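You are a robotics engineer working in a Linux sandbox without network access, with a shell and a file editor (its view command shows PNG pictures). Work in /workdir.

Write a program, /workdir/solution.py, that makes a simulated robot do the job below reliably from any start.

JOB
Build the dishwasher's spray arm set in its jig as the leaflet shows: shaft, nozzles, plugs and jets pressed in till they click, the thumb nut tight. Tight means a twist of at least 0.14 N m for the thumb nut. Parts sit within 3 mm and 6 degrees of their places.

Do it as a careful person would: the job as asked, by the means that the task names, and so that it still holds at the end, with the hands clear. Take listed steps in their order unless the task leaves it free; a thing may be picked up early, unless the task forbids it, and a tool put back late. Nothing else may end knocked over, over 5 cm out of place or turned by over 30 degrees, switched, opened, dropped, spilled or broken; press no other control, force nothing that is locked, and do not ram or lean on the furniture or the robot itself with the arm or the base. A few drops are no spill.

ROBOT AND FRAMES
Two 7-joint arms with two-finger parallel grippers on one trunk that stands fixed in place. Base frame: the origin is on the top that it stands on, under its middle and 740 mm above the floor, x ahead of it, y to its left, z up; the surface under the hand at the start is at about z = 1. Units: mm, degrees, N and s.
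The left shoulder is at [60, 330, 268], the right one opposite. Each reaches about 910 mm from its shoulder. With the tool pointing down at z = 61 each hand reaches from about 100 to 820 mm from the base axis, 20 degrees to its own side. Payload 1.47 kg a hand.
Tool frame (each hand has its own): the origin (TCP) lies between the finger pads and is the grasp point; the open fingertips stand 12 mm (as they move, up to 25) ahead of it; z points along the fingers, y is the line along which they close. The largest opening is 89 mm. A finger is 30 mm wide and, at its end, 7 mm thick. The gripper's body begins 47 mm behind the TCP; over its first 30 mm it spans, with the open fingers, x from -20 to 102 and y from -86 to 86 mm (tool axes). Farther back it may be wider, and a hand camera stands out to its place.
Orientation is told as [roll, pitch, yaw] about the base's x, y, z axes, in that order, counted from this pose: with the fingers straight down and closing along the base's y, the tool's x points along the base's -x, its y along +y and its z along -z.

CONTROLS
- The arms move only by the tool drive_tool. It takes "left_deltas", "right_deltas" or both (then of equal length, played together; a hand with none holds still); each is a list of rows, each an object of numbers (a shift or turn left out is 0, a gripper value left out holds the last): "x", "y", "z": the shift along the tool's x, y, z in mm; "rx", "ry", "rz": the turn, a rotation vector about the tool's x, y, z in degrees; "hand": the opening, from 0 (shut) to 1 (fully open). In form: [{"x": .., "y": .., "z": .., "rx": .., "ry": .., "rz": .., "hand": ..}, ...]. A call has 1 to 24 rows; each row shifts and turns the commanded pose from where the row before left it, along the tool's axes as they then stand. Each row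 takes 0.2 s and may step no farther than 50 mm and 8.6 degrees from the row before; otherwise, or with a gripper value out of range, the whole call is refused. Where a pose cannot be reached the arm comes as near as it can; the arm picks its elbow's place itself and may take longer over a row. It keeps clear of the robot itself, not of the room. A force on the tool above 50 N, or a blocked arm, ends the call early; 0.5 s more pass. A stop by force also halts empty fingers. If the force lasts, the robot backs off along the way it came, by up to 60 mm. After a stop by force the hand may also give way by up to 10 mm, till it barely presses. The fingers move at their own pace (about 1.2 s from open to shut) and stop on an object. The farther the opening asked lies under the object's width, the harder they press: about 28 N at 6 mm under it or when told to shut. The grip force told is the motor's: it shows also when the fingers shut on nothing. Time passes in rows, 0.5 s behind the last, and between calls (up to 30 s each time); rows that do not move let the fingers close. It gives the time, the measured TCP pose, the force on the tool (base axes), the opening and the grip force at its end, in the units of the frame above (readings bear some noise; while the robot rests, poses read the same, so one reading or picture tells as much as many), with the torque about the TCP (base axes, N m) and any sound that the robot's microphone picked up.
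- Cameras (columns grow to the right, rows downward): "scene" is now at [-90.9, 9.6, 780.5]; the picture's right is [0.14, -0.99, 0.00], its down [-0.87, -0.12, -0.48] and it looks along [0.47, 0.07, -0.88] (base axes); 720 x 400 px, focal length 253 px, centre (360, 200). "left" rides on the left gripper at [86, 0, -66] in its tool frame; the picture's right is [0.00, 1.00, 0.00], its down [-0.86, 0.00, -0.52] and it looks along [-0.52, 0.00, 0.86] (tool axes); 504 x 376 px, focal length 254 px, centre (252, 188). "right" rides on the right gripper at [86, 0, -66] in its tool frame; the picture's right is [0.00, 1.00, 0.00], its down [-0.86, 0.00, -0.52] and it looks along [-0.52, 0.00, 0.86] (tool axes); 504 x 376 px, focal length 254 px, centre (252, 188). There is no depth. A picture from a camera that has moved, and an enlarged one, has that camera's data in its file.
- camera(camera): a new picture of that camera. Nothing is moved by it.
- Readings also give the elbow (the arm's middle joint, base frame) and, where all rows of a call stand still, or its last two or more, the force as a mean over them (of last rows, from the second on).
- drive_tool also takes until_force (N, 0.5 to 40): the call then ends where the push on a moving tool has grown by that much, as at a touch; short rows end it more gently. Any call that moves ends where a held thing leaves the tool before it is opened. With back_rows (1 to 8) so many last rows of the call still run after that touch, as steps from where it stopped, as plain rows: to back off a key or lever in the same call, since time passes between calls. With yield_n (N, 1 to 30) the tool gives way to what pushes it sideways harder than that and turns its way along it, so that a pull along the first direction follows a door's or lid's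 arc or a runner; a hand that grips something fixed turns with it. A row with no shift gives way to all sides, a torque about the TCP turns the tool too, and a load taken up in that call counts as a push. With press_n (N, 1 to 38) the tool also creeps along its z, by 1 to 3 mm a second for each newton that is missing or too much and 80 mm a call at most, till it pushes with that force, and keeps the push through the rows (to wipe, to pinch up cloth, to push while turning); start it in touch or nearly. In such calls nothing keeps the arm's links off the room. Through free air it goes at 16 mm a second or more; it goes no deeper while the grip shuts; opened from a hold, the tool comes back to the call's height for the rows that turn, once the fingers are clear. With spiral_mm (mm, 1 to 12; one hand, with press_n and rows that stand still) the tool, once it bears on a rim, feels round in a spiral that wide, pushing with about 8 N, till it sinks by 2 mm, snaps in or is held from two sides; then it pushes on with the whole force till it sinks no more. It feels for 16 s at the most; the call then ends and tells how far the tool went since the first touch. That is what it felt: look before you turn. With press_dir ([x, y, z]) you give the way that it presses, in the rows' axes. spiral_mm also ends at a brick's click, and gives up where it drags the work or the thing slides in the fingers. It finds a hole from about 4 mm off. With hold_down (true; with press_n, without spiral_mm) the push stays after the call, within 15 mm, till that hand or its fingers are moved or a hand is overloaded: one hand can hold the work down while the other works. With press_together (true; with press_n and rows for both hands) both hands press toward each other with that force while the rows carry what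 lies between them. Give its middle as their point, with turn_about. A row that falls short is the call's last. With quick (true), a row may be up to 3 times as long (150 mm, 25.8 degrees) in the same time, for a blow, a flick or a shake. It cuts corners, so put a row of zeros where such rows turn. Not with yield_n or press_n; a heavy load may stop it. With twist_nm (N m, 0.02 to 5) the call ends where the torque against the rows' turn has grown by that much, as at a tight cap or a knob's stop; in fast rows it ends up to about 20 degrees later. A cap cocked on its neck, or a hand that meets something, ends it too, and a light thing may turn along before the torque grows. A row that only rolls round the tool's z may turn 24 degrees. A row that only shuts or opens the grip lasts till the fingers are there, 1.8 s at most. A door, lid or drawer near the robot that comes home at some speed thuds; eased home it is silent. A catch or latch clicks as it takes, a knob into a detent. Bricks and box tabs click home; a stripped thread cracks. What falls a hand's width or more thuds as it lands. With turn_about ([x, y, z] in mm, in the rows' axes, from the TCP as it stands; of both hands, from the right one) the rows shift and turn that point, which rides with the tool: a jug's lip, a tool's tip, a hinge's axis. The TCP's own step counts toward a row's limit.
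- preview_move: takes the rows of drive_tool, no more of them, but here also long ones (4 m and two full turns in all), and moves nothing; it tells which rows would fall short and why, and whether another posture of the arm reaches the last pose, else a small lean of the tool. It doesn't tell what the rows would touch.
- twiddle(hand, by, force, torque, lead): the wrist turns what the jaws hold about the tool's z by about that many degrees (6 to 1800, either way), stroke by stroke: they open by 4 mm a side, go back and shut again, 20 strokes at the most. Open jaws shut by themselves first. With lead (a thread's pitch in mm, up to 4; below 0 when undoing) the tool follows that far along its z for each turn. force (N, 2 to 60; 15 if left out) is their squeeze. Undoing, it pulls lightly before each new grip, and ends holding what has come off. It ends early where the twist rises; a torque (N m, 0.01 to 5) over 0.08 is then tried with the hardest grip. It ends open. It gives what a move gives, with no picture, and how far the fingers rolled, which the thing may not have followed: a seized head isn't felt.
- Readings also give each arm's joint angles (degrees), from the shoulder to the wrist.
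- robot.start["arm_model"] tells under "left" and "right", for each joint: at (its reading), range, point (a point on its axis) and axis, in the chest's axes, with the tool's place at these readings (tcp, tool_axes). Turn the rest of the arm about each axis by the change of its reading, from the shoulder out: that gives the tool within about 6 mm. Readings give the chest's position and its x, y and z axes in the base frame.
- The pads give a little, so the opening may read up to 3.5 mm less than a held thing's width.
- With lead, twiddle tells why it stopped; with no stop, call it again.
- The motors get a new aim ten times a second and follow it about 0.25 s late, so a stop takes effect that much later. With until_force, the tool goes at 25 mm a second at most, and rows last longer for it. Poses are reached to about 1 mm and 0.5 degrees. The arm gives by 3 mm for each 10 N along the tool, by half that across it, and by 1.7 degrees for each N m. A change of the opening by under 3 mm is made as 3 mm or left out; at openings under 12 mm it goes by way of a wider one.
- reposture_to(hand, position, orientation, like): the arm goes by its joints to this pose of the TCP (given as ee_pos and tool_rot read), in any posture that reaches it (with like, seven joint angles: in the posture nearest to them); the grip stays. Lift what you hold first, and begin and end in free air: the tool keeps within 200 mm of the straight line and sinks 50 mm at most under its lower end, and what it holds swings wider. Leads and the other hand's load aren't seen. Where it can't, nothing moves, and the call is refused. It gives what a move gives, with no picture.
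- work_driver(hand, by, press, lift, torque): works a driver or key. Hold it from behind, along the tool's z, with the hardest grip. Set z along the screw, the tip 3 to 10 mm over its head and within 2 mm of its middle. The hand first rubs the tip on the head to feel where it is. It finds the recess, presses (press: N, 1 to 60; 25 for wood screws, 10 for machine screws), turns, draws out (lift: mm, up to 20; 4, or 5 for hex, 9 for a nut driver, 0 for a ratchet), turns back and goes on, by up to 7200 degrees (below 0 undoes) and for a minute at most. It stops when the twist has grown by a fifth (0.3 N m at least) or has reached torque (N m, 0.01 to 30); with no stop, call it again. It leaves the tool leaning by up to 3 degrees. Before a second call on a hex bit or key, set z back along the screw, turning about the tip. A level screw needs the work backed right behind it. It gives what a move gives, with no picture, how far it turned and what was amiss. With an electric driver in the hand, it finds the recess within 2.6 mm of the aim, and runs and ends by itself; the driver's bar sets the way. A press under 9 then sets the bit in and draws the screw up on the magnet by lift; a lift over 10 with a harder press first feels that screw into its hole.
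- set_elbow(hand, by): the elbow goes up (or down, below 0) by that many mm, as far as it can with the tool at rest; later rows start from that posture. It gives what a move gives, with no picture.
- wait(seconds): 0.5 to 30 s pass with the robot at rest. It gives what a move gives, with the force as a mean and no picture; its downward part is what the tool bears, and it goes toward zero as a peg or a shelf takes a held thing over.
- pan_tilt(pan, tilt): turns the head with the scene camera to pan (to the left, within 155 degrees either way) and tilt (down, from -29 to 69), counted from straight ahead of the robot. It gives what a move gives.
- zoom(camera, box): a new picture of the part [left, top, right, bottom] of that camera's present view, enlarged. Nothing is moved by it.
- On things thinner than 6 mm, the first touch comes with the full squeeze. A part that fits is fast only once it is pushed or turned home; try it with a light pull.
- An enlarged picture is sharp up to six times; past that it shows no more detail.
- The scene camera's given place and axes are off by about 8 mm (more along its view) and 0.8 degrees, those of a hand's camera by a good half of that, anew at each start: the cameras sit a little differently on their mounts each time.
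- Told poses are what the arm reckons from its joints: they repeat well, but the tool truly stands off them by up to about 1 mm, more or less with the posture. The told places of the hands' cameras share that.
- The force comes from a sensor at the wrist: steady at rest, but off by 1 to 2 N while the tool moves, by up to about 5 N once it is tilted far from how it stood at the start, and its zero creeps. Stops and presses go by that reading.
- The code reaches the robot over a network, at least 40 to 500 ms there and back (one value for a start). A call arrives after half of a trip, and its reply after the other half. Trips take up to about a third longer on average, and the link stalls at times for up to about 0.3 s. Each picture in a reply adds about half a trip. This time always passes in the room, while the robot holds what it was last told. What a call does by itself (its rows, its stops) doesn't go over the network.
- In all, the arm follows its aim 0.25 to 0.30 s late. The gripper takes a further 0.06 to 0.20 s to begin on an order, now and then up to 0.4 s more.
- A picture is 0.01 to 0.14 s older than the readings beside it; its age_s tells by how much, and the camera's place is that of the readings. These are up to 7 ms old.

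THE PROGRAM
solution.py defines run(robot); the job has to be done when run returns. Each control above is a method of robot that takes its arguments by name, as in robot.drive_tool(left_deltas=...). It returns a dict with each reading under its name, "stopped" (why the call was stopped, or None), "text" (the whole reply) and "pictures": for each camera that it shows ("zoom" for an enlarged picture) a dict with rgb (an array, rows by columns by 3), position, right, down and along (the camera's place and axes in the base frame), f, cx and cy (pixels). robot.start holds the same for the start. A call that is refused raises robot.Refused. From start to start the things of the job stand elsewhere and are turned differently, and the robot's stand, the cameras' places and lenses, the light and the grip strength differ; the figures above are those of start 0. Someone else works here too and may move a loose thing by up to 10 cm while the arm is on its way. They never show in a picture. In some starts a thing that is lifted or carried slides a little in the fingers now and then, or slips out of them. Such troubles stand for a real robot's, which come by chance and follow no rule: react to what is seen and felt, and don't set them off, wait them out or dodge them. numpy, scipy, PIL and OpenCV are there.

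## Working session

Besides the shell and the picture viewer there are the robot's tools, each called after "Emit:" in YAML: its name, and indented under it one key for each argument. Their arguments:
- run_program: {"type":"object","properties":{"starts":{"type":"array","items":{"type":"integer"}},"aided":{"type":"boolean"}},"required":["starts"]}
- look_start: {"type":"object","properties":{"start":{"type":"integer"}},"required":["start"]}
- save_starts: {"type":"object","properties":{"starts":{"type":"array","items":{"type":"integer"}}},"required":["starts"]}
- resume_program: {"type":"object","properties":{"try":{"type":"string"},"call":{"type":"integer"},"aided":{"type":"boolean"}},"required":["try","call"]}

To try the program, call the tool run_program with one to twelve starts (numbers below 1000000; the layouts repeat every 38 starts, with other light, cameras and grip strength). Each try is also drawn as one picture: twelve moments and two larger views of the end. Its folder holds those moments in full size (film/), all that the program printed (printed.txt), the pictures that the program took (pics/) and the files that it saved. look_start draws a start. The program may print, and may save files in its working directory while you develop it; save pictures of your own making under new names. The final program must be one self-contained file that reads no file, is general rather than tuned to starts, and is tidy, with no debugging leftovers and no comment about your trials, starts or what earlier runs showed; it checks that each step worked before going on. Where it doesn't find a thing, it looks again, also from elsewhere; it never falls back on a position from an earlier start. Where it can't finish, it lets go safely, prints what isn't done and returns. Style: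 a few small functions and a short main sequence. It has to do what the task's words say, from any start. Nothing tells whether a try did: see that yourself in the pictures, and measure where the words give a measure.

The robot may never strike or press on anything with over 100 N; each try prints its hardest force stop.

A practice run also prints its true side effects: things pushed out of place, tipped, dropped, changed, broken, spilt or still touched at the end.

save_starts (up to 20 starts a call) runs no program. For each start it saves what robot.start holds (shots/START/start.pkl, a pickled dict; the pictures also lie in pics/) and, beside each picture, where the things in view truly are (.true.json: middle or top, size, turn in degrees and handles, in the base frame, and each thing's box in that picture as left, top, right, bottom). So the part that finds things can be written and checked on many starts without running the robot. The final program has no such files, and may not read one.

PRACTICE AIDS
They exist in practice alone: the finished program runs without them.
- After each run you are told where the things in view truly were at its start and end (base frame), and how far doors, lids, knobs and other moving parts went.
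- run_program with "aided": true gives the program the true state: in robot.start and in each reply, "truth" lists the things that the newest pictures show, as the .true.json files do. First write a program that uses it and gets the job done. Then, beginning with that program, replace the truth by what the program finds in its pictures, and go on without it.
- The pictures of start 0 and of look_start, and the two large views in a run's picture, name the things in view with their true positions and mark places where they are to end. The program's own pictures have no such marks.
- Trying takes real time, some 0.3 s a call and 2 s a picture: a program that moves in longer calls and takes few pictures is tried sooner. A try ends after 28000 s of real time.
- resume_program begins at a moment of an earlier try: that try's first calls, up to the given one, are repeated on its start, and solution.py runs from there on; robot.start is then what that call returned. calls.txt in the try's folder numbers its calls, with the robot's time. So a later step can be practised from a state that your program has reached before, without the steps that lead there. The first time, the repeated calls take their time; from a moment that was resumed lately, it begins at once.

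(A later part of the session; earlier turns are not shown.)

```bash
cd /workdir && cat src/c_motion.py src/d_shapes.py
```

```text
# ---------------------------------------------------------------- moving

@dataclass
class Option:
    """One way to do a step: the tool poses it passes in turn, and what they need."""
    poses: list
    cost: float = 0
    arm: Arm = None
    q: np.ndarray = None


class Mover:
    """Plans and makes the moves of both arms among the obstacles that `blocks()` lists."""

    def __init__(self, robot):
        self.robot = robot
        self.arms = [Arm(name, robot.start) for name in ('left', 'right')]
        self.random = np.random.default_rng(0)
        self.setbacks = 0

    def blocks(self):
        raise NotImplementedError

    def other(self, arm):
        return self.arms[arm is self.arms[0]]

    def call(self, control, **arguments):
        reply = getattr(self.robot, control)(**arguments)
        for arm in self.arms:
            arm.read(reply)
        return reply

    def rank(self, options, width, arms=None, blocks=None, other_q=PARKED):
        """The options that an arm can follow without touching anything, each with its posture, best first."""
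        blocks, ranked = blocks or self.blocks(), []
        for arm in (arms or self.arms) if options else ():
            seeds = [arm.seeds(option.poses[0]) for option in options]
            index = np.repeat(np.arange(len(options)), len(seeds[0]))
            q, first, gap, strain = np.vstack(seeds), None, np.full(len(index), np.inf), np.zeros(len(index))
            for goals in np.array([option.poses for option in options]).transpose(1, 0, 2, 3):
                if not len(index):
                    break
                before = q
                q, good = arm.solve(goals[index], q, 30 if first is None else 8)
                if first is None:
                    first, good = q, good & arm.may_take(q)
                else:
                    good &= np.abs(q - before).max(1) < 0.9
                gap[good] = np.minimum(gap[good], arm.clearance(q[good], width, blocks, self.other(arm), other_q))
                spare = np.minimum(q - arm.low, arm.high - q).min(1)
                strain = np.maximum(strain, 4 * np.maximum(0, 0.35 - spare) + 4 * np.maximum(0, 0.3 - np.abs(q[:, 5])))
                good &= gap > 0
                index, q, first, gap, strain = index[good], q[good], first[good], gap[good], strain[good]
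            whim = 1.5 * self.setbacks * self.random.random(len(options))
            for i, q, gap, strain in zip(index, first, gap, strain):
                odd = 0.6 * abs(q[2]) + 0.4 * abs(q[4]) + whim[i]
                cost = options[i].cost + 0.4 * np.abs(q - arm.q).max() + odd + strain + 0.25 * max(0, 10 - gap)
                ranked.append(Option(options[i].poses, cost, arm, q))
        return sorted(ranked, key=lambda option: option.cost)

    def route(self, arm, goal):
        """Postures by which the arm gets to the goal posture, or None."""
        other = self.other(arm)
        blocks = self.blocks() + [block(np.eye(4), (-2000, -2000, -100), (2000, 2000, 25))]

        def gaps(q):
            return arm.clearance(q, arm.width, blocks, other, other.q, with_load=True)

        def free(a, b):
            steps = int(np.abs(b - a).max() / 0.04) + 3
            gap = gaps(np.linspace(a, b, steps))
            from_end = np.minimum(gap[0] + np.arange(steps), gap[-1] + np.arange(steps)[::-1])
            return np.all(gap >= np.minimum(15, from_end - 3))

        def lifted(q):
            tool = arm.tool(q[None])[0]
            for height in (240, 190, 150):
                up, good = arm.solve(raised(tool, max(0, height - tool[2, 3])), q[None], 10)
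                if good[0] and gaps(up)[0] > 10 and free(q, up[0]):
                    return up[0]
            return q

        if free(arm.q, goal):
            return [goal]
        a, b = lifted(arm.q), lifted(goal)
        spread = self.random.normal(size=(240, 7)) * np.linspace(0.1, 0.9, 240)[:, None]
        vias = (a + b) / 2 + self.random.random((240, 1)) * (PARKED - (a + b) / 2) + spread
        vias = np.clip(vias, arm.low + 0.1, arm.high - 0.1)
        vias = sorted(vias[(gaps(vias) > 25) & arm.may_take(vias)], key=lambda via: length(via - a) + length(via - b))
        for way in [[a], [b], [a, b]] + [[a, via, b] for via in vias]:
            way = [arm.q, *way, goal]
            if all(free(p, q) for p, q in zip(way, way[1:])):
                for i in range(len(way) - 2, 0, -1):
                    if free(way[i - 1], way[i + 1]):
                        del way[i]
                return way[1:]
        return None

    def swing(self, arm, q):
        """One straight move in the joints, split where the tool would stray far from a straight line."""
        path = arm.tool(np.linspace(arm.q, q, 9))
        places = path[:, :3, 3]
        sag = min(places[0, 2], places[-1, 2]) - places[:, 2].min()
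        if sag > 35 or length(places - np.linspace(places[0], places[-1], 9)).max() > 160:
            self.swing(arm, (arm.q + q) / 2)
            self.swing(arm, q)
        elif np.abs(q - arm.q).max() > 0.003:
            angles = Rotation.from_matrix((path[-1] @ STRAIGHT_DOWN)[:3, :3]).as_euler('xyz', degrees=True)
            try:
                reply = self.call('reposture_to', hand=arm.name, position=places[-1].tolist(),
                                  orientation=angles.tolist(), like=np.degrees(q).tolist())
            except self.robot.Refused as refusal:
                raise NoWay(f'a move was refused: {refusal}') from None
            if reply['stopped']:
                raise Failed(f'a move was stopped: {reply["stopped"]}')

    def travel(self, arm, q):
        way = self.route(arm, q)
        if way is None:
            raise NoWay(f'the {arm.name} arm has no free way')
        for posture in way:
            self.swing(arm, posture)

    def park(self, arm):
        if np.abs(arm.q - PARKED).max() > 0.1:
            self.travel(arm, PARKED)

    def begin(self, ranked, width=None):
        """Takes an arm to the first pose of the best option that it can get to."""
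        reason, tried = 'no arm reaches there', []
        for option in ranked:
            if len(tried) < 10 and all(np.abs(option.q - q).max() > 0.4 for q in tried):
                try:
                    self.park(self.other(option.arm))
                    if width is not None:
                        self.grip(option.arm, width)
                    self.travel(option.arm, option.q)
                    return option
                except NoWay as failure:
                    reason = failure
                    tried.append(option.q)
        raise NoWay(reason)

    def drive(self, arm, goal, step=30, **feel):
        """A straight move of the tool, in rows of `step` mm."""
        turn = Rotation.from_matrix(arm.pose[:3, :3].T @ goal[:3, :3]).as_rotvec(degrees=True)
        shift = goal[:3, 3] - arm.pose[:3, 3]
        count = min(24, int(max(length(shift) / step, length(turn) / 8)) + 1)
        rows = []
        for i in range(count):
            local = shift / count @ (arm.pose @ nudge((0, 0, 0, *turn * i / count)))[:3, :3]
            rows.append(dict(zip(('x', 'y', 'z', 'rx', 'ry', 'rz'), map(float, (*local, *turn / count)))))
        return self.play(arm, rows, **feel)

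    def grip(self, arm, width):
        if abs(arm.width - width) > 1.5:
            self.play(arm, [{'hand': float(width / OPEN)}])

    def play(self, arm, rows, **feel):
        return self.call('drive_tool', **{arm.name + '_deltas': rows}, **feel)


# ---------------------------------------------------------------- shapes

def line_edges(corners, spacing):
    """Points along a line of corners, each with its direction."""
    rows = []
    for a, b in itertools.pairwise(np.array(corners, float)):
        count = max(1, round(length(b - a) / spacing))
        rows += [(*a + (b - a) * (i + 0.5) / count, *(b - a) / length(b - a)) for i in range(count)]
    return np.array(rows)


def circle_edges(radius, z, x=0, y=0, spacing=1.5):
    angles = np.linspace(0, 2 * np.pi, round(2 * np.pi * radius / spacing), endpoint=False)
    return np.array([(x + radius * c, y + radius * s, z, -s, c, 0) for c, s in zip(np.cos(angles), np.sin(angles))])


def rectangle_edges(x, y, z, spacing):
    return line_edges([(x, y, z), (-x, y, z), (-x, -y, z), (x, -y, z), (x, y, z)], spacing)


class Shape:
    """The edges by which a thing is known in a picture.

    `side` and `bore` are the (radius, height) corners of a turned part; `boxes` hide what is behind them;
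    `bulk` lists the boxes that the arms keep out of.
    """

    def __init__(self, edges=(), side=(), bore=(), boxes=(), middle=None, bulk=()):
        self.side, self.bore = np.reshape(side, (-1, 2)), np.reshape(bore, (-1, 2))
        self.edges = np.vstack([*edges, *(circle_edges(*corner) for corner in (*side, *bore))])
        self.boxes = [block(np.eye(4), *corners) for corners in boxes]
        self.height = self.edges[:, 2].max()
        self.middle = (0, 0, (self.edges[:, 2].min() + self.height) / 2 if middle is None else middle)
        self.extent = 60 if len(side) else 300
        self.bulk = [*boxes, *bulk]
        if len(side):
            radius = self.side[:, 0].max()
            self.bulk.append(((-radius, -radius, 0), (radius, radius, self.height)))

    def underside(self, tilt):
        """How far its lowest point is above its origin when it is tilted about its y axis."""
        return (self.edges[:, :3] @ frame(y=tilt)[2, :3]).min(initial=0)

    def inside(self, points):
        inside = distance_to(self.boxes, points) < -0.1
        if len(self.side):
            radius, z = length(points[..., :2]), points[..., 2]
            outer = np.interp(z, self.side[:, 1], self.side[:, 0], 0, 0)
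            inner = np.interp(z, self.bore[:, 1], self.bore[:, 0], -1, -1) if len(self.bore) else -1
            inside |= (inner + 0.05 < radius) & (radius < outer - 0.05)
        return inside

    def seen_from(self, eye):
        """The edges and outlines in view from a point in the thing's own axes."""
        edges = [self.edges]
        for (r0, z0), (r1, z1) in itertools.pairwise(self.side):
            if z1 - z0 > 1.5:
                cosine = (r0 + (r1 - r0) * (eye[2] - z0) / (z1 - z0)) / (length(eye[:2]) + 1e-6)
                for angle in np.arctan2(eye[1], eye[0]) + np.arccos(cosine) * np.array((1, -1)) if abs(cosine) < 1 else ():
                    c, s = np.cos(angle), np.sin(angle)
                    edges.append(line_edges([(r0 * c, r0 * s, z0), (r1 * c, r1 * s, z1)], 1 + self.height / 80))
        edges = np.vstack(edges)
        rays = (eye - edges[:, :3]) / length(eye - edges[:, :3])[:, None]
        steps = np.linspace(0.7, np.sqrt(1.5 * self.height), 24)[:, None, None] ** 2
        return edges[~self.inside(edges[:, :3] + steps * rays).any(0)]


def finger_shape(width):
    """The borders of both pads against the background, in tool axes."""
    tip, edges = fingertip(width), []
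    for y in (-width / 2 - 0.35, width / 2 + 0.35):
        edges += [line_edges([(-15, y, tip - 34), (-15, y, tip - 5)], 1), line_edges([(-10, y, tip), (10, y, tip)], 1)]
    return Shape(edges)


def bar_shape(border, holes, height):
    """A flat thing along its y axis, known by its top: a quarter of its border and its holes (x, y, radius)."""
    mirrors = list(itertools.product((1, -1), repeat=2))
    edges = [line_edges([(a * x, b * y, height) for x, y in border], 4) for a, b in mirrors]
    edges += [circle_edges(r, height, x, y, 2) for x, y, r in {(a * x, b * y, r) for x, y, r in holes for a, b in mirrors}]
    across, along = np.transpose(border)
    ends = np.linspace(0, along[-1], 4)
    return Shape(edges, bulk=[((-x, -y, 0), (x, y, height)) for x, y in zip(np.interp(ends, along, across), ends[1:])])


def jig_shape():
    edges = [rectangle_edges(38, 220, 14, 6), rectangle_edges(24, 24, 26, 2), rectangle_edges(15.5, 15.5, 26, 2)]
    edges += [circle_edges(5, 14.5, x, y, 2) for x in (-28, 28) for y in (-100, 100)]
    return Shape(edges, boxes=JIG_BOXES, middle=14)


def shaft_shape():
    edges = [rectangle_edges(15, 15, z, 1.5) for z in (0, 20)]
    edges += [line_edges([(x, y, 0), (x, y, 20)], 1.5) for x in (-15, 15) for y in (-15, 15)]
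    return Shape(edges, [(6, 20), (6, 106), (4, 108), (4, 121.5), (3, 123)], boxes=[((-15, -15, 0), (15, 15, 20))], middle=15)


@dataclass(eq=False)
class Kind:
    """A kind of thing: it is `width` wide between the fingers, whose tips go down to `grip` over its foot."""
    name: str
    shape: Shape
    width: float = 0
    grip: float = 0
    colour: str = 'steel'
    rests: tuple = (0,)

    @property
    def symmetry(self):
        """The least turn about its axis that makes no difference."""
        return 180 if not len(self.shape.side) else 90 if self.shape.boxes else 1


JIG_BOXES = [((-40, -222, 0), (40, 222, 14)), ((-24, -24, 14), (24, 24, 26)),
             ((-24, 168, 14), (24, 180, 63)), ((-24, -180, 14), (24, -168, 63)),
             ((-17.5, 204, 14), (17.5, 216, 107)), ((-17.5, -216, 14), (17.5, -204, 107))]
JIG = Kind('jig', jig_shape())
LEAFLET = Kind('leaflet', Shape([line_edges([(0, -210, 120), (0, -210, 0), (0, 210, 0), (0, 210, 120)], 6)],
                                middle=0, bulk=[((-3, -214, 0), (200, 214, 302))]))
NOZZLE_HOLDER = Kind('nozzle holder', bar_shape([(45, 0), (45, 85), (40, 90), (0, 90)], [(22.5, 22.5, 5), (22.5, 67.5, 5)], 16))
JET_HOLDER = Kind('jet holder', bar_shape([(20, 0), (20, 85), (15, 90), (0, 90)], [(0, 22.5, 4), (0, 67.5, 4)], 16))
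WASH_ARM = Kind('wash arm', bar_shape([(25, 0), (25, 22), (14.7, 183), (9, 190), (0, 190)],
                                      [(0, 0, 6.5), (0, 45, 5), (0, 85, 5), (0, 125, 5), (0, 167, 7)], 20), 50, 12)
RINSE_ARM = Kind('rinse arm', bar_shape([(14.5, 0), (14.5, 20), (8.5, 214), (5, 220), (0, 220)],
                                        [(0, 0, 6.5), (0, 75, 4), (0, 165, 4)], 16), 29, 4)
SHAFT = Kind('shaft', shaft_shape(), 12, 80, 'steel', (0, 96))
RING = Kind('seal ring', Shape((), [(14.3, 0.4), (14.3, 7.6)], [(6.4, 1), (6.4, 7), (7.4, 8)]), 28, 2.5, 'red', (0, 90))
BUSH = Kind('bush', Shape((), [(11.9, 0.4), (11.9, 9.6)], [(6.4, 1), (6.4, 9), (7.4, 10)]), 24, 3, 'white', (0, 90))
SLEEVE = Kind('sleeve', Shape((), [(10.7, 0.2), (10.7, 23.8)], [(6.4, 1), (6.4, 23), (7.4, 24)]), 22, 9, 'black', (0, 90))
NUT = Kind('thumb nut', Shape((), [(10.5, 0), (10.5, 5), (14.7, 5), (14.7, 15.8), (13.8, 17.2)], [(4.2, 0), (4.2, 17.2)]), 30, 6, 'steel', (0, 90, 180))
PLUG = Kind('plug', Shape((), [(5.2, 0), (6.7, 1.6), (6.7, 7.8), (10.25, 7.8), (10.25, 19.7), (8.45, 22)]), 20.7, 13, 'black', (0, 60, 90, 180))
NOZZLE = Kind('nozzle', Shape((), [(3.2, 0), (4.7, 1.6), (4.7, 8), (8, 8), (8, 18.7), (5.6, 22)], [(3.25, 22)]), 16, 12, 'blue', (0, 65, 90, 129, 180))
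JET = Kind('jet', Shape((), [(2.2, 0), (3.7, 1.6), (3.7, 8), (7, 8), (7, 17.3), (4.6, 21)], [(1.9, 21)]), 14, 11.5, 'brass', (0, 65, 90, 129, 180))
LONG_THINGS = (WASH_ARM, RINSE_ARM, NOZZLE_HOLDER, JET_HOLDER)
SMALL_PARTS = (SHAFT, RING, BUSH, SLEEVE, NUT, PLUG, NOZZLE, JET)
```

```bash
cd /workdir && cat src/e_vision.py src/f_bench.py
```

```text
# ---------------------------------------------------------------- seeing

MOUNT = frame((86.4, 0, -66.4), z=90, x=-31.1)
WIDE = np.array([504, 376])


def sample(image, pixels):
    if not pixels.size:
        return np.zeros(pixels.shape[:-1] + image.shape[2:])
    flat = pixels.reshape(-1, pixels.shape[-2], 2).astype(np.float32)
    return cv2.remap(image, flat, None, cv2.INTER_LINEAR).reshape(pixels.shape[:-1] + image.shape[2:])


class Picture:
    """A hand camera's picture with the camera's pose."""

    def __init__(self, arm, data):
        told = frame(data['position'])
        told[:3, :3] = np.transpose([data['right'], data['down'], data['along']])
        told[:3, 3] += (arm.pose - told @ inverse(MOUNT))[:3, 3]
        self.tool, self.pose = told @ inverse(MOUNT), told @ arm.camera_error
        self.eye, self.to_camera = self.pose[:3, 3], inverse(self.pose)
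        self.f, self.centre = data['f'], np.array([data['cx'], data['cy']]) - 0.5
        self.rgb = np.asarray(data['rgb'], np.float32)
        self.clear, self.screens = np.ones(self.rgb.shape[:2], np.float32), []
        balls = finger_balls(arm.width)
        for side, (a, b) in itertools.product((-1, 1), ((0, 9), (7, 12))):
            corners = balls[a:b, None, :3] + balls[a:b, None, 3:] * list(itertools.product((-1, 1), repeat=3))
            self.cover(self.clear, moved(self.tool, corners.reshape(-1, 3) * (1, side, 1)))
        self.slopes, self.grain = slopes(self.rgb, 1.0 if self.f > 400 else 0.6)

    def project(self, points):
        local = moved(self.to_camera, points)
        return local[..., :2] / np.maximum(local[..., 2:], 5) * self.f + self.centre

    def scale(self, points):
        """Pixels to a millimetre at these points."""
        return self.f / np.maximum(moved(self.to_camera, points)[..., 2], 5)

    def ground(self, pixels, z):
        """The points at height z that the pixels show."""
        flat = (pixels - self.centre) / self.f
        rays = flat @ self.pose[:3, :2].T + self.pose[:3, 2]
        return self.eye + rays * (z - self.eye[2]) / np.minimum(rays[..., 2:], -1e-3)

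    def cover(self, mask, points):
        cv2.fillConvexPoly(mask, cv2.convexHull(self.project(points).round().astype(np.int32)), 0)

    def masked(self, blocks, z):
        """The same picture, less those places at height z that the blocks hide."""
        other = copy.copy(self)
        pixels = np.mgrid[1.5:WIDE[0]:4, 1.5:WIDE[1]:4].T
        behind = hidden(blocks, self.eye, self.ground(pixels, z)).astype(np.float32)
        other.clear = self.clear * (cv2.resize(behind, WIDE) < 0.5)
        return other

    def behind(self, blocks):
        """The same picture, in which no edge is sought that the blocks hide."""
        other = copy.copy(self)
        other.screens = blocks
        return other

    def unmasked(self):
        """The same picture, with the fingers left in."""
        other = copy.copy(self)
        other.clear = np.ones_like(self.clear)
        return other

    def outline(self, shape, pose):
        """A posed shape's edges in view: their own points, their pixels and the normals there."""
        edges = shape.seen_from(moved(inverse(pose), self.eye))
        edges = edges[~hidden(self.screens, self.eye, moved(pose, edges[:, :3]))]
        pixels = self.project(moved(pose, edges[:, :3]))
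        along = self.project(moved(pose, edges[:, :3] + 0.1 * edges[:, 3:])) - pixels
        keep = np.unique((pixels / self.scale(moved(pose, shape.middle))).round(), axis=0, return_index=True)[1]
        return edges[keep, :3], pixels[keep], (along[:, ::-1] * (1, -1) / (length(along)[:, None] + 1e-9))[keep]

    def edges_near(self, shape, pose, reach):
        """For each point of the outline in the clear, the likeliest edge within `reach` mm and its strength."""
        points, pixels, normals = self.outline(shape, pose)
        keep = sample(self.clear, pixels) > 0.99
        if not keep.any():
            return points[keep], pixels[keep], normals[keep], np.zeros(0)
        points, pixels, normals = points[keep], pixels[keep], normals[keep]
        stride = np.maximum(reach * self.scale(moved(pose, points)), 2.5)[:, None] * normals / 15
        steps = np.arange(-15, 16)[:, None]
        slope = sample(self.slopes, pixels + steps[..., None] * stride)
        across = (slope[..., :2] * doubled(normals)).sum(-1)
        strength, power = across / (slope[..., 2] + self.grain), np.sqrt(np.abs(across + slope[..., 2]))
        peak = (power > np.roll(power, 1, 0)) & (power >= np.roll(power, -1, 0)) & (np.abs(steps) < 15)
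        merit = peak * np.maximum(strength, 0) * power ** 0.3 * np.exp(-(steps / 14) ** 2)
        found = pixels + steps[merit.argmax(0)] * stride
        low, top, high = np.sqrt(sample(self.slopes, found + np.array([-1, 0, 1])[:, None, None] * normals)[..., 2])
        found += np.clip((high - low) / np.maximum(2 * (2 * top - low - high), 1e-6), -0.5, 0.5)[:, None] * normals
        return points, found, normals, (strength * (merit > 0))[merit.argmax(0), np.arange(len(points))]


def doubled(normals):
    """Directions with their angle doubled, so that opposite ones are alike."""
    return np.stack([normals[:, 0] ** 2 - normals[:, 1] ** 2, 2 * normals[:, 0] * normals[:, 1]], -1)


def slopes(rgb, blur):
    """Per pixel the gradient's doubled direction and its power, and the power that mere grain has."""
    smooth = cv2.GaussianBlur(rgb, (0, 0), blur)
    light = 32 * (cv2.GaussianBlur(rgb, (0, 0), 6 * blur) + 30)
    x, y = cv2.Scharr(smooth, -1, 1, 0) / light, cv2.Scharr(smooth, -1, 0, 1) / light
    xx, yy, xy = (x * x).sum(2), (y * y).sum(2), (x * y).sum(2)
    return np.dstack([xx - yy, 2 * xy, xx + yy]), 6 * np.percentile(xx + yy, 40) + 5e-5


def fit(shape, pose, pictures, slack, reach, axes=None):
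    """Fits a shape to the edges in the pictures; gives its pose and the share of its outline that was found.

    `slack` tells how freely it may shift along and turn about `axes`: unless given, the base's at its middle.
    """
    axes = frame(moved(pose, shape.middle)) if axes is None else axes
    local, change = inverse(axes) @ pose, np.zeros(6)

    def posed(change):
        return axes @ nudge(change * slack) @ local

    def misses(change):
        pose = posed(change)
        return np.concatenate([((picture.project(moved(pose, points)) - pixels) * normals).sum(1)
                               for picture, (points, pixels, normals, _) in zip(pictures, found)])

    for span in np.geomspace(reach, 0.5, 3 + int(reach) // 2):
        found = [picture.edges_near(shape, posed(change), span) for picture in pictures]
        strength = np.concatenate([each[3] for each in found])
        if len(strength) < 15:
            return pose, 0
        scale = np.concatenate([picture.scale(moved(pose, each[0])) for picture, each in zip(pictures, found)])
        jacobian = np.transpose([(misses(change + 0.01 * unit) - misses(change)) / 0.01 for unit in np.eye(6)])
        for tolerance in (span, span / 2, span / 3, span / 3):
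            miss = misses(change)
            weighted = jacobian.T * strength / (1 + (miss / np.maximum(tolerance * scale, 0.5)) ** 2) / 4
            change -= np.linalg.solve(weighted @ jacobian + np.eye(6), weighted @ miss + change)
    return posed(change), np.mean(strength * np.exp(-(misses(change) / np.maximum(0.55 * scale, 1)) ** 2))


def match(picture, guesses, span):
    """Slides each guess (shape, pose, ...) by up to `span` mm over the table to where its edges agree best.

    Gives (agreement, shape, pose, ...) for each, best first.
    """
    centre = np.median([moved(pose, shape.middle) for shape, pose, *_ in guesses], 0)
    cell, templates = max(0.6, 1 / picture.scale(centre), span / 250), []
    for shape, pose, *_ in guesses:
        _, pixels, normals = picture.outline(shape, pose)
        spots = picture.ground(pixels, centre[2])[:, :2]
        along = picture.ground(pixels + normals[:, ::-1] * (0.1, -0.1), centre[2])[:, :2] - spots
        cells = ((spots - centre[:2]) / cell).round().astype(int)
        keep = length(cells) * cell < shape.extent
        templates.append((cells[keep], -doubled(along / (length(along)[:, None] + 1e-9))[keep]))
    half, slide = max(np.abs(cells).max(initial=1) for cells, _ in templates), int(span / cell)
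    steps = cell * np.arange(-half - slide, half + slide + 1)
    pixels = picture.project(centre + np.stack(np.meshgrid(steps, steps, 0), -1)[:, :, 0])
    rgb = cv2.GaussianBlur(picture.rgb, (0, 0), 0.4 * cell * picture.scale(centre))
    slope, grain = slopes(sample(rgb, pixels), 0.7)
    clear = cv2.erode(sample(picture.clear, pixels), np.ones((5, 5)))
    field, results = slope[..., :2] * (clear / (slope[..., 2] + 3 * grain))[..., None], []
    for (shape, pose, *rest), (cells, directions) in zip(guesses, templates):
        template = np.zeros((2 * half + 1, 2 * half + 1, 2), np.float32)
        np.add.at(template, tuple(cells.T[::-1] + half), directions / (len(cells) + 30))
        _, agreement, _, (x, y) = cv2.minMaxLoc(cv2.matchTemplate(field, template, cv2.TM_CCORR))
        results.append((agreement, shape, frame(((x - slide) * cell, (y - slide) * cell, 0)) @ pose, *rest))
    return sorted(results, key=lambda result: -result[0])


def calibrate(arm, shots):
    """Finds how the camera really sits on the hand, from the open fingers in several of its pictures."""
    arm.camera_error = np.eye(4)
    picture = Picture(arm, dict(shots[0], rgb=np.mean([shot['rgb'] for shot in shots], 0))).unmasked()
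    pads, axes = finger_shape(arm.width), picture.tool @ frame((0, 0, fingertip(arm.width)))
    axes[:3, :3] = picture.pose[:3, :3]
    guesses = [(pads, frame(axes[:3, 2] * depth) @ picture.tool) for depth in range(-20, 21, 2)]
    fits = [fit(pads, guess[2], [picture], (9, 9, 9, 0, 0, 1.5), 2, axes) for guess in match(picture, guesses, 25)[:6]]
    seen, support = max(fits, key=lambda result: result[1])
    arm.camera_error = picture.to_camera @ picture.tool @ inverse(seen) @ picture.pose
    return support


def coloured(rgb, colour):
    """Which pixels may be of this colour, in any light."""
    r, g, b = np.moveaxis(rgb, -1, 0) + 6
    return {'steel': r < 1.5 * b,
            'blue': (b > 1.35 * r) & (b > 1.15 * g),
            'brass': (r > 1.5 * b) & (g > 1.3 * b) & (r > 0.95 * g),
            'red': (r > 1.5 * g) & (r > 1.5 * b) & (g < 1.3 * b),
            'black': (r + g + b < 330) & (np.ptp(rgb, axis=-1) < 10 + 0.12 * g),
            'white': (r + g + b > 200) & (np.ptp(rgb, axis=-1) < 0.3 * g)}[colour]


def colour_share(picture, kind, pose):
    """How much of a posed part has the colour of its kind."""
    pixels = picture.outline(kind.shape, pose)[1]
    pixels = 0.8 * pixels + 0.2 * pixels.mean(0)
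    return np.mean(coloured(sample(picture.rgb, pixels), kind.colour) * sample(picture.clear, pixels))


def rest_pose(kind, foot, turn, tilt):
    """The pose of a part that rests, turned and tilted like this, with its middle over a point."""
    pose = frame(foot, z=turn, y=tilt)
    pose[:2, 3] -= (pose[:3, :3] @ kind.shape.middle)[:2]
    return raised(pose, -kind.shape.underside(tilt))


def resting(kind, foot):
    """The poses in which a part can come to rest over a point."""
    for tilt in kind.rests:
        turns = range(0, 360, 12) if tilt % 180 else [0]
        for turn in range(0, 360 if tilt else 90, 5) if kind is SHAFT else turns:
            yield rest_pose(kind, foot, turn, tilt)


def identify(pictures, foot, kinds, span=14):
    """The part that the last close picture shows within `span` mm of a point: its support, kind and pose.

    Earlier pictures of it help to tell which way it lies.
    """
    *earlier, picture = pictures
    near = sample(picture.rgb, picture.project(foot + (0, 0, 10) + np.mgrid[-span:span, -span:span, :1].T[0]))
    results = [(0, 0, None, None)]
    for kind in kinds:
        if coloured(near, kind.colour).sum() < 30:
            continue
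        guesses = match(picture, [(kind.shape, pose) for pose in resting(kind, foot)], span)
        tried = []
        for agreement, shape, pose in guesses:
            tried.append(round(pose[2, 2], 2))
            if (agreement > max(0.12, 0.6 * guesses[0][0]) and (len(tried) < 5 or tried.count(tried[-1]) == 1)
                    and colour_share(picture, kind, pose) > 0.35):
                pose, support = fit(shape, pose, [picture], (3, 3, 0, 1, 1, 8), 1.5)
                support *= 1 if kind in (NOZZLE, JET, PLUG) else 0.82 if abs(pose[2, 2]) > 0.9 else 0.68
                total = support + sum(fit(shape, pose, [other], (1, 1, 0, 0, 0, 2), 2.5)[1] for other in earlier)
                results.append((total, support, kind, pose))
    return max(results, key=lambda result: result[0])[1:]


def seek(picture, shape, poses, span):
    """Finds a long thing within `span` mm of one of the poses; gives its pose, or None if it is not in plain view."""
    matches = match(picture, [(shape, pose) for pose in poses], span)[:3]
    fits = [fit(shape, pose, [picture], (5, 5, 0, 0, 0, 3), 4) for _, _, pose in matches]
    fits = [(pose, support) for pose, support in fits if sample(picture.clear, picture.outline(shape, pose)[1]).mean() > 0.6]
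    pose, _ = max(fits, key=lambda result: result[1], default=(None, 0))
    if pose is not None and fit(shape, pose, [picture], (3, 3, 2, 1, 1, 1), 3)[1] > 0.62:
        return pose
    return None


def blobs(picture):
    """Points over the table where something small has edges on all sides, the plainest first."""
    field = picture.slopes[..., :2] / (picture.slopes[..., 2:] + 2 * picture.grain)
    pixels, sides = np.mgrid[:WIDE[0], :WIDE[1]].T, []
    scale = picture.scale(picture.ground(pixels, 12))[..., None]
    for angle in np.radians(range(0, 360, 30)):
        way = np.array([np.cos(angle), np.sin(angle)])
        edge = cv2.GaussianBlur(np.maximum(field @ doubled(way[None])[0], 0) ** 2, (0, 0), 1.4)
        sides.append(np.max([sample(edge, pixels + radius * scale * way) for radius in range(5, 20, 2)], 0))
    closed = cv2.GaussianBlur(np.sort(sides, 0)[:5].mean(0), (0, 0), 2) * picture.clear
    rows, columns = np.nonzero((closed == ndimage.maximum_filter(closed, 13)) & (closed > 0.06))
    order = np.argsort(-closed[rows, columns])
    return picture.ground(np.transpose([columns, rows])[order], 12)


# ---------------------------------------------------------------- the bench

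FAR = 2000
FOUND = 0.42
TABLE = block(np.eye(4), (-FAR, -FAR, -100), (FAR, FAR, -8))
MAST = [block(np.eye(4), (-110, -50, 0), (70, 50, 105)), block(frame(y=-7), (-35, -25, 0), (25, 25, 800), 10)]
# Measured from the jig: the 2 mm mat under it, then the walls and the next workplace, which the arms keep out of.
MAT = ((-156, -423, -FAR), (174, 423, FAR))
SURROUNDINGS = [((-FAR, 585, 0), (FAR, FAR, FAR)), ((375, -FAR, 0), (FAR, FAR, FAR)), ((-160, -FAR, 0), (400, -470, 25)),
                ((-160, -FAR, 0), (400, -478, 60)), ((-200, -FAR, 0), (400, -700, 130)), ((170, -FAR, 0), (400, -750, 270))]


@dataclass(eq=False)
class Thing:
    kind: Kind
    pose: np.ndarray
    pictures: tuple = ()
    mounted: bool = False

    @property
    def middle(self):
        return moved(self.pose, self.kind.shape.middle)

    def blocks(self, margin=0):
        return [block(self.pose, low, high, margin) for low, high in self.kind.shape.bulk]


class Bench(Mover):
    """Knows what lies where, and looks for what it does not know."""

    def __init__(self, robot):
        super().__init__(robot)
        self.things, self.room, self.unknown, self.bad_grasps, self.clicks = [], [], [], [], 0
        self.jig = self.mat = self.spots = self.doubt = None

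    def call(self, control, **arguments):
        reply = super().call(control, **arguments)
        self.clicks += any(sound in str(reply.get('heard')) for sound in ('snap', 'click'))
        for arm in self.arms:
            part = arm.held
            if part and arm.width < 0.5 * part.kind.width:
                part.pose = arm.pose @ arm.hold
                arm.carry(None)
                self.forget(part)
                raise Failed(f'the {part.kind.name} slipped out of the fingers')
        return reply

    def blocks(self, skip=None):
        return [TABLE, *MAST, *self.room, *self.unknown, *self.clutter(skip)]

    def clutter(self, skip=None, margin=0):
        return [each for thing in self.things if thing is not skip for each in thing.blocks(margin)]

    def columns(self):
        return [block(frame(arm.base, z=turn), (-62, -28, 0), (62, 28, 300)) for arm in self.arms for turn in (0, 45, 90, 135)]

    def loose(self, kind):
        return [thing for thing in self.things if thing.kind is kind and not thing.mounted]

    def foot(self, point):
        """The point on the table or the mat that is under this one."""
        return np.array([*point[:2], 2.0 * (distance_to([self.mat], point) < 0)])

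    def picture(self, arm, point=None, size=0):
        """The whole view of an arm's camera, or an enlarged one that is `size` mm high around a point."""
        if point is None:
            return Picture(arm, self.robot.camera(camera=arm.name)['pictures'][arm.name])
        lens = self.robot.start['pictures'][arm.name]['f']
        local = moved(inverse(arm.pose @ MOUNT @ arm.camera_error), point)
        half = WIDE / 2 * np.clip(size * lens / local[2] / WIDE[1], 1 / 6, 0.9)
        centre = np.clip(WIDE / 2 + lens * local[:2] / local[2], half, WIDE - half)
        box = np.round([*centre - half, *centre + half], 1).tolist()
        return Picture(arm, self.robot.zoom(camera=arm.name, box=box)['pictures']['zoom'])

    def blind(self, tool, point, skip=None):
        """How much of the space around a point is hidden from the camera of a tool at this pose."""
        around = np.add(point, [(0, 0, -5), (10, 0, 0), (-10, 0, 0), (0, 10, 0), (0, -10, 0)])
        return np.mean(hidden(MAST + self.columns() + self.clutter(skip), (tool @ MOUNT)[:3, 3], around))

    def look(self, point, distance, slants, skip=None):
        """Brings a hand's camera to a new place with a clear view of a point; gives that arm."""
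        options = []
        for (rank, slant), turn in itertools.product(enumerate(slants), range(0, 360, 30)):
            tool = frame(point, z=turn, y=slant - 31, x=180) @ frame(-moved(MOUNT, (0, 0, distance)))
            stale = any(difference(tool, arm.pose) < 80 for arm in self.arms)
            options.append(Option([tool], 0.7 * rank + 9 * self.blind(tool, point, skip) + 3 * stale + 0.5 * self.random.random()))
        return self.begin(self.rank(options, OPEN), OPEN).arm

    def find_jig(self):
        """Looks along the bench for the jig and the leaflet behind it, staying high until they are known."""
        left = self.arms[0]
        centres, radii, _ = left.balls(left.q[None], left.width)
        wall = max(500, (centres[0, :, 1] + radii).max() + 10)
        self.unknown = [block(np.eye(4), low, (FAR, FAR, top)) for low, top in
                        (((150, -FAR, 0), 140), ((580, -FAR, 0), 270), ((720, -FAR, 0), FAR), ((-FAR, wall, 0), FAR))]
        between = np.mean([arm.pose[1, 3] for arm in self.arms])
        for aside in (0, 150, -150, 60, -300, -60):
            point = (350, np.clip(between + aside, -300, 330), 0)
            picture = self.picture(self.look(point, 470, (0, 15, 30)))
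            pose = seek(picture, JIG.shape, [frame(point, z=turn) for turn in range(-20, 21)], 280)
            if pose is not None:
                return pose
        raise Failed('the jig was not found')

    def find_leaflet(self):
        guesses = [self.jig.pose @ frame((225, 0, 0), z=turn, y=25) for turn in range(-8, 9)]
        self.unknown = self.unknown[:1] + [block(self.jig.pose @ frame((165, 0, 0), y=25), (0, -280, 0), (200, 280, 310))]
        for ahead in (130, 150, 110, 90):
            picture = self.picture(self.look(moved(self.jig.pose, (ahead, 0, 0)), 400, (0, 15, 30)))
            pose = seek(picture, LEAFLET.shape, guesses, 60)
            if pose is not None:
                self.things.append(Thing(LEAFLET, pose))
                self.unknown.pop()
                return

    def survey(self):
        """Calibrates the cameras, finds the jig and looks over the whole workplace around it."""
        for arm in self.arms:
            calibrate(arm, [self.robot.start['pictures'][arm.name]])
        self.jig = Thing(JIG, self.find_jig(), mounted=True)
        self.things.append(self.jig)
        origin = frame(self.jig.pose[:3, 3])
        self.mat, self.room = block(origin, *MAT), [block(origin, *corners) for corners in SURROUNDINGS]
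        self.find_leaflet()
        self.spots = np.mgrid[10:origin[0, 3] + 350:20, origin[1, 3] - 455:origin[1, 3] + 570:20, 12:13].reshape(3, -1).T
        self.doubt = np.ones(len(self.spots))
        for _ in range(8):
            self.explore()
        self.find(SHAFT)
        self.unknown.pop(0)

    def explore(self):
        """Looks at the piece of the table that is least known."""
        self.doubt *= np.where(distance_to(MAST + self.columns() + self.jig.blocks(), self.spots) < 0, 0.5, 1)
        self.doubt *= distance_to([each for thing in self.loose(LEAFLET) for each in thing.blocks()], self.spots) > 0
        nearness = np.exp(-(length(self.spots[::3, None] - self.spots) / 130) ** 2)
        best = np.argmax(nearness @ self.doubt)
        self.doubt *= 1 - 0.5 * nearness[best]
        try:
            self.scan(self.look(self.spots[3 * best] * (1, 1, 0), 340, (0, 15, 30, 45)))
        except NoWay:
            pass

    def scan(self, arm):
        """Adds the things that are new in the view of an arm's camera."""
        centres, radii, rank = arm.balls(arm.q[None], arm.width)
        own = [block(frame(centre), (0, 0, 0), (0, 0, 0), 0.75 * radius) for centre, radius in zip(centres[0, rank < 4], radii)]
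        behind = block(np.eye(4), (-FAR, -FAR, 0), (-40, FAR, 30))
        wide = self.picture(arm).masked([behind, *own, *self.columns(), *MAST, *self.room], 12)
        centre = wide.ground(WIDE / 2, 2)
        for kind in LONG_THINGS:
            if not any(thing.kind is kind for thing in self.things):
                guesses = [frame(centre, z=turn) for turn in np.arange(-90, 90, 1.5)]
                pose = seek(wide.masked(self.clutter(), 18), kind.shape, guesses, 260)
                self.things += [Thing(kind, pose)] if pose is not None else []
        wide = wide.masked(self.clutter(margin=3), 12)
        seen = sample(cv2.erode(wide.clear, np.ones((9, 9)), borderValue=0), wide.project(self.spots))
        self.doubt *= 1 - 0.95 * seen * np.exp(-(length(self.spots - centre) / 330) ** 4)
        for point in blobs(wide)[:16]:
            if not hidden(self.clutter(margin=3), wide.eye, point):
                close = self.picture(arm, point, 100)
                support, kind, pose = identify([close], self.foot(point), SMALL_PARTS, 16)
                if support > FOUND and distance_to(self.clutter(), moved(pose, kind.shape.middle)) > 3:
                    self.things.append(Thing(kind, pose, (close,)))

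    def find(self, kind):
        """A loose part of this kind, the one nearest to the hand that is at work."""
        for _ in range(24):
            if self.loose(kind):
                hand = min((arm.pose[:3, 3] for arm in self.arms), key=lambda place: place[2])
                return min(self.loose(kind), key=lambda thing: length(thing.middle - hand) + 10 * tilt_of(thing.pose))
            self.explore()
        raise Missing(f'no {kind.name} was found')

    def forget(self, thing):
        """Notes that a thing is no longer where it was, and is most likely near there."""
        self.things = [other for other in self.things if other is not thing]
        self.doubt += 0.03 + 4 * np.exp(-(length((self.spots - thing.middle)[:, :2]) / 110) ** 2)

    def refresh(self, arm, thing):
        """Takes a loose thing's pose from a new picture; tells whether it is still there."""
        if thing.kind in LONG_THINGS:
            picture = self.picture(arm).masked(self.clutter(thing), thing.middle[2])
            guess = match(picture, [(thing.kind.shape, thing.pose @ frame(z=turn)) for turn in (-1, 0, 1)], 12)[0][2]
            pose, support = fit(thing.kind.shape, guess, [picture], (3, 3, 0.3, 0.1, 0.1, 2), 3)
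        else:
            picture = self.picture(arm, thing.middle, 90)
            kinds = (PLUG, SLEEVE) if thing.kind.colour == 'black' else (thing.kind,)
            support, kind, pose = identify([*thing.pictures, picture], self.foot(thing.middle), kinds)
            support *= kind is thing.kind
        if support > FOUND:
            thing.pose, thing.pictures = pose, (*thing.pictures[-1:], picture)
        return support > FOUND
```

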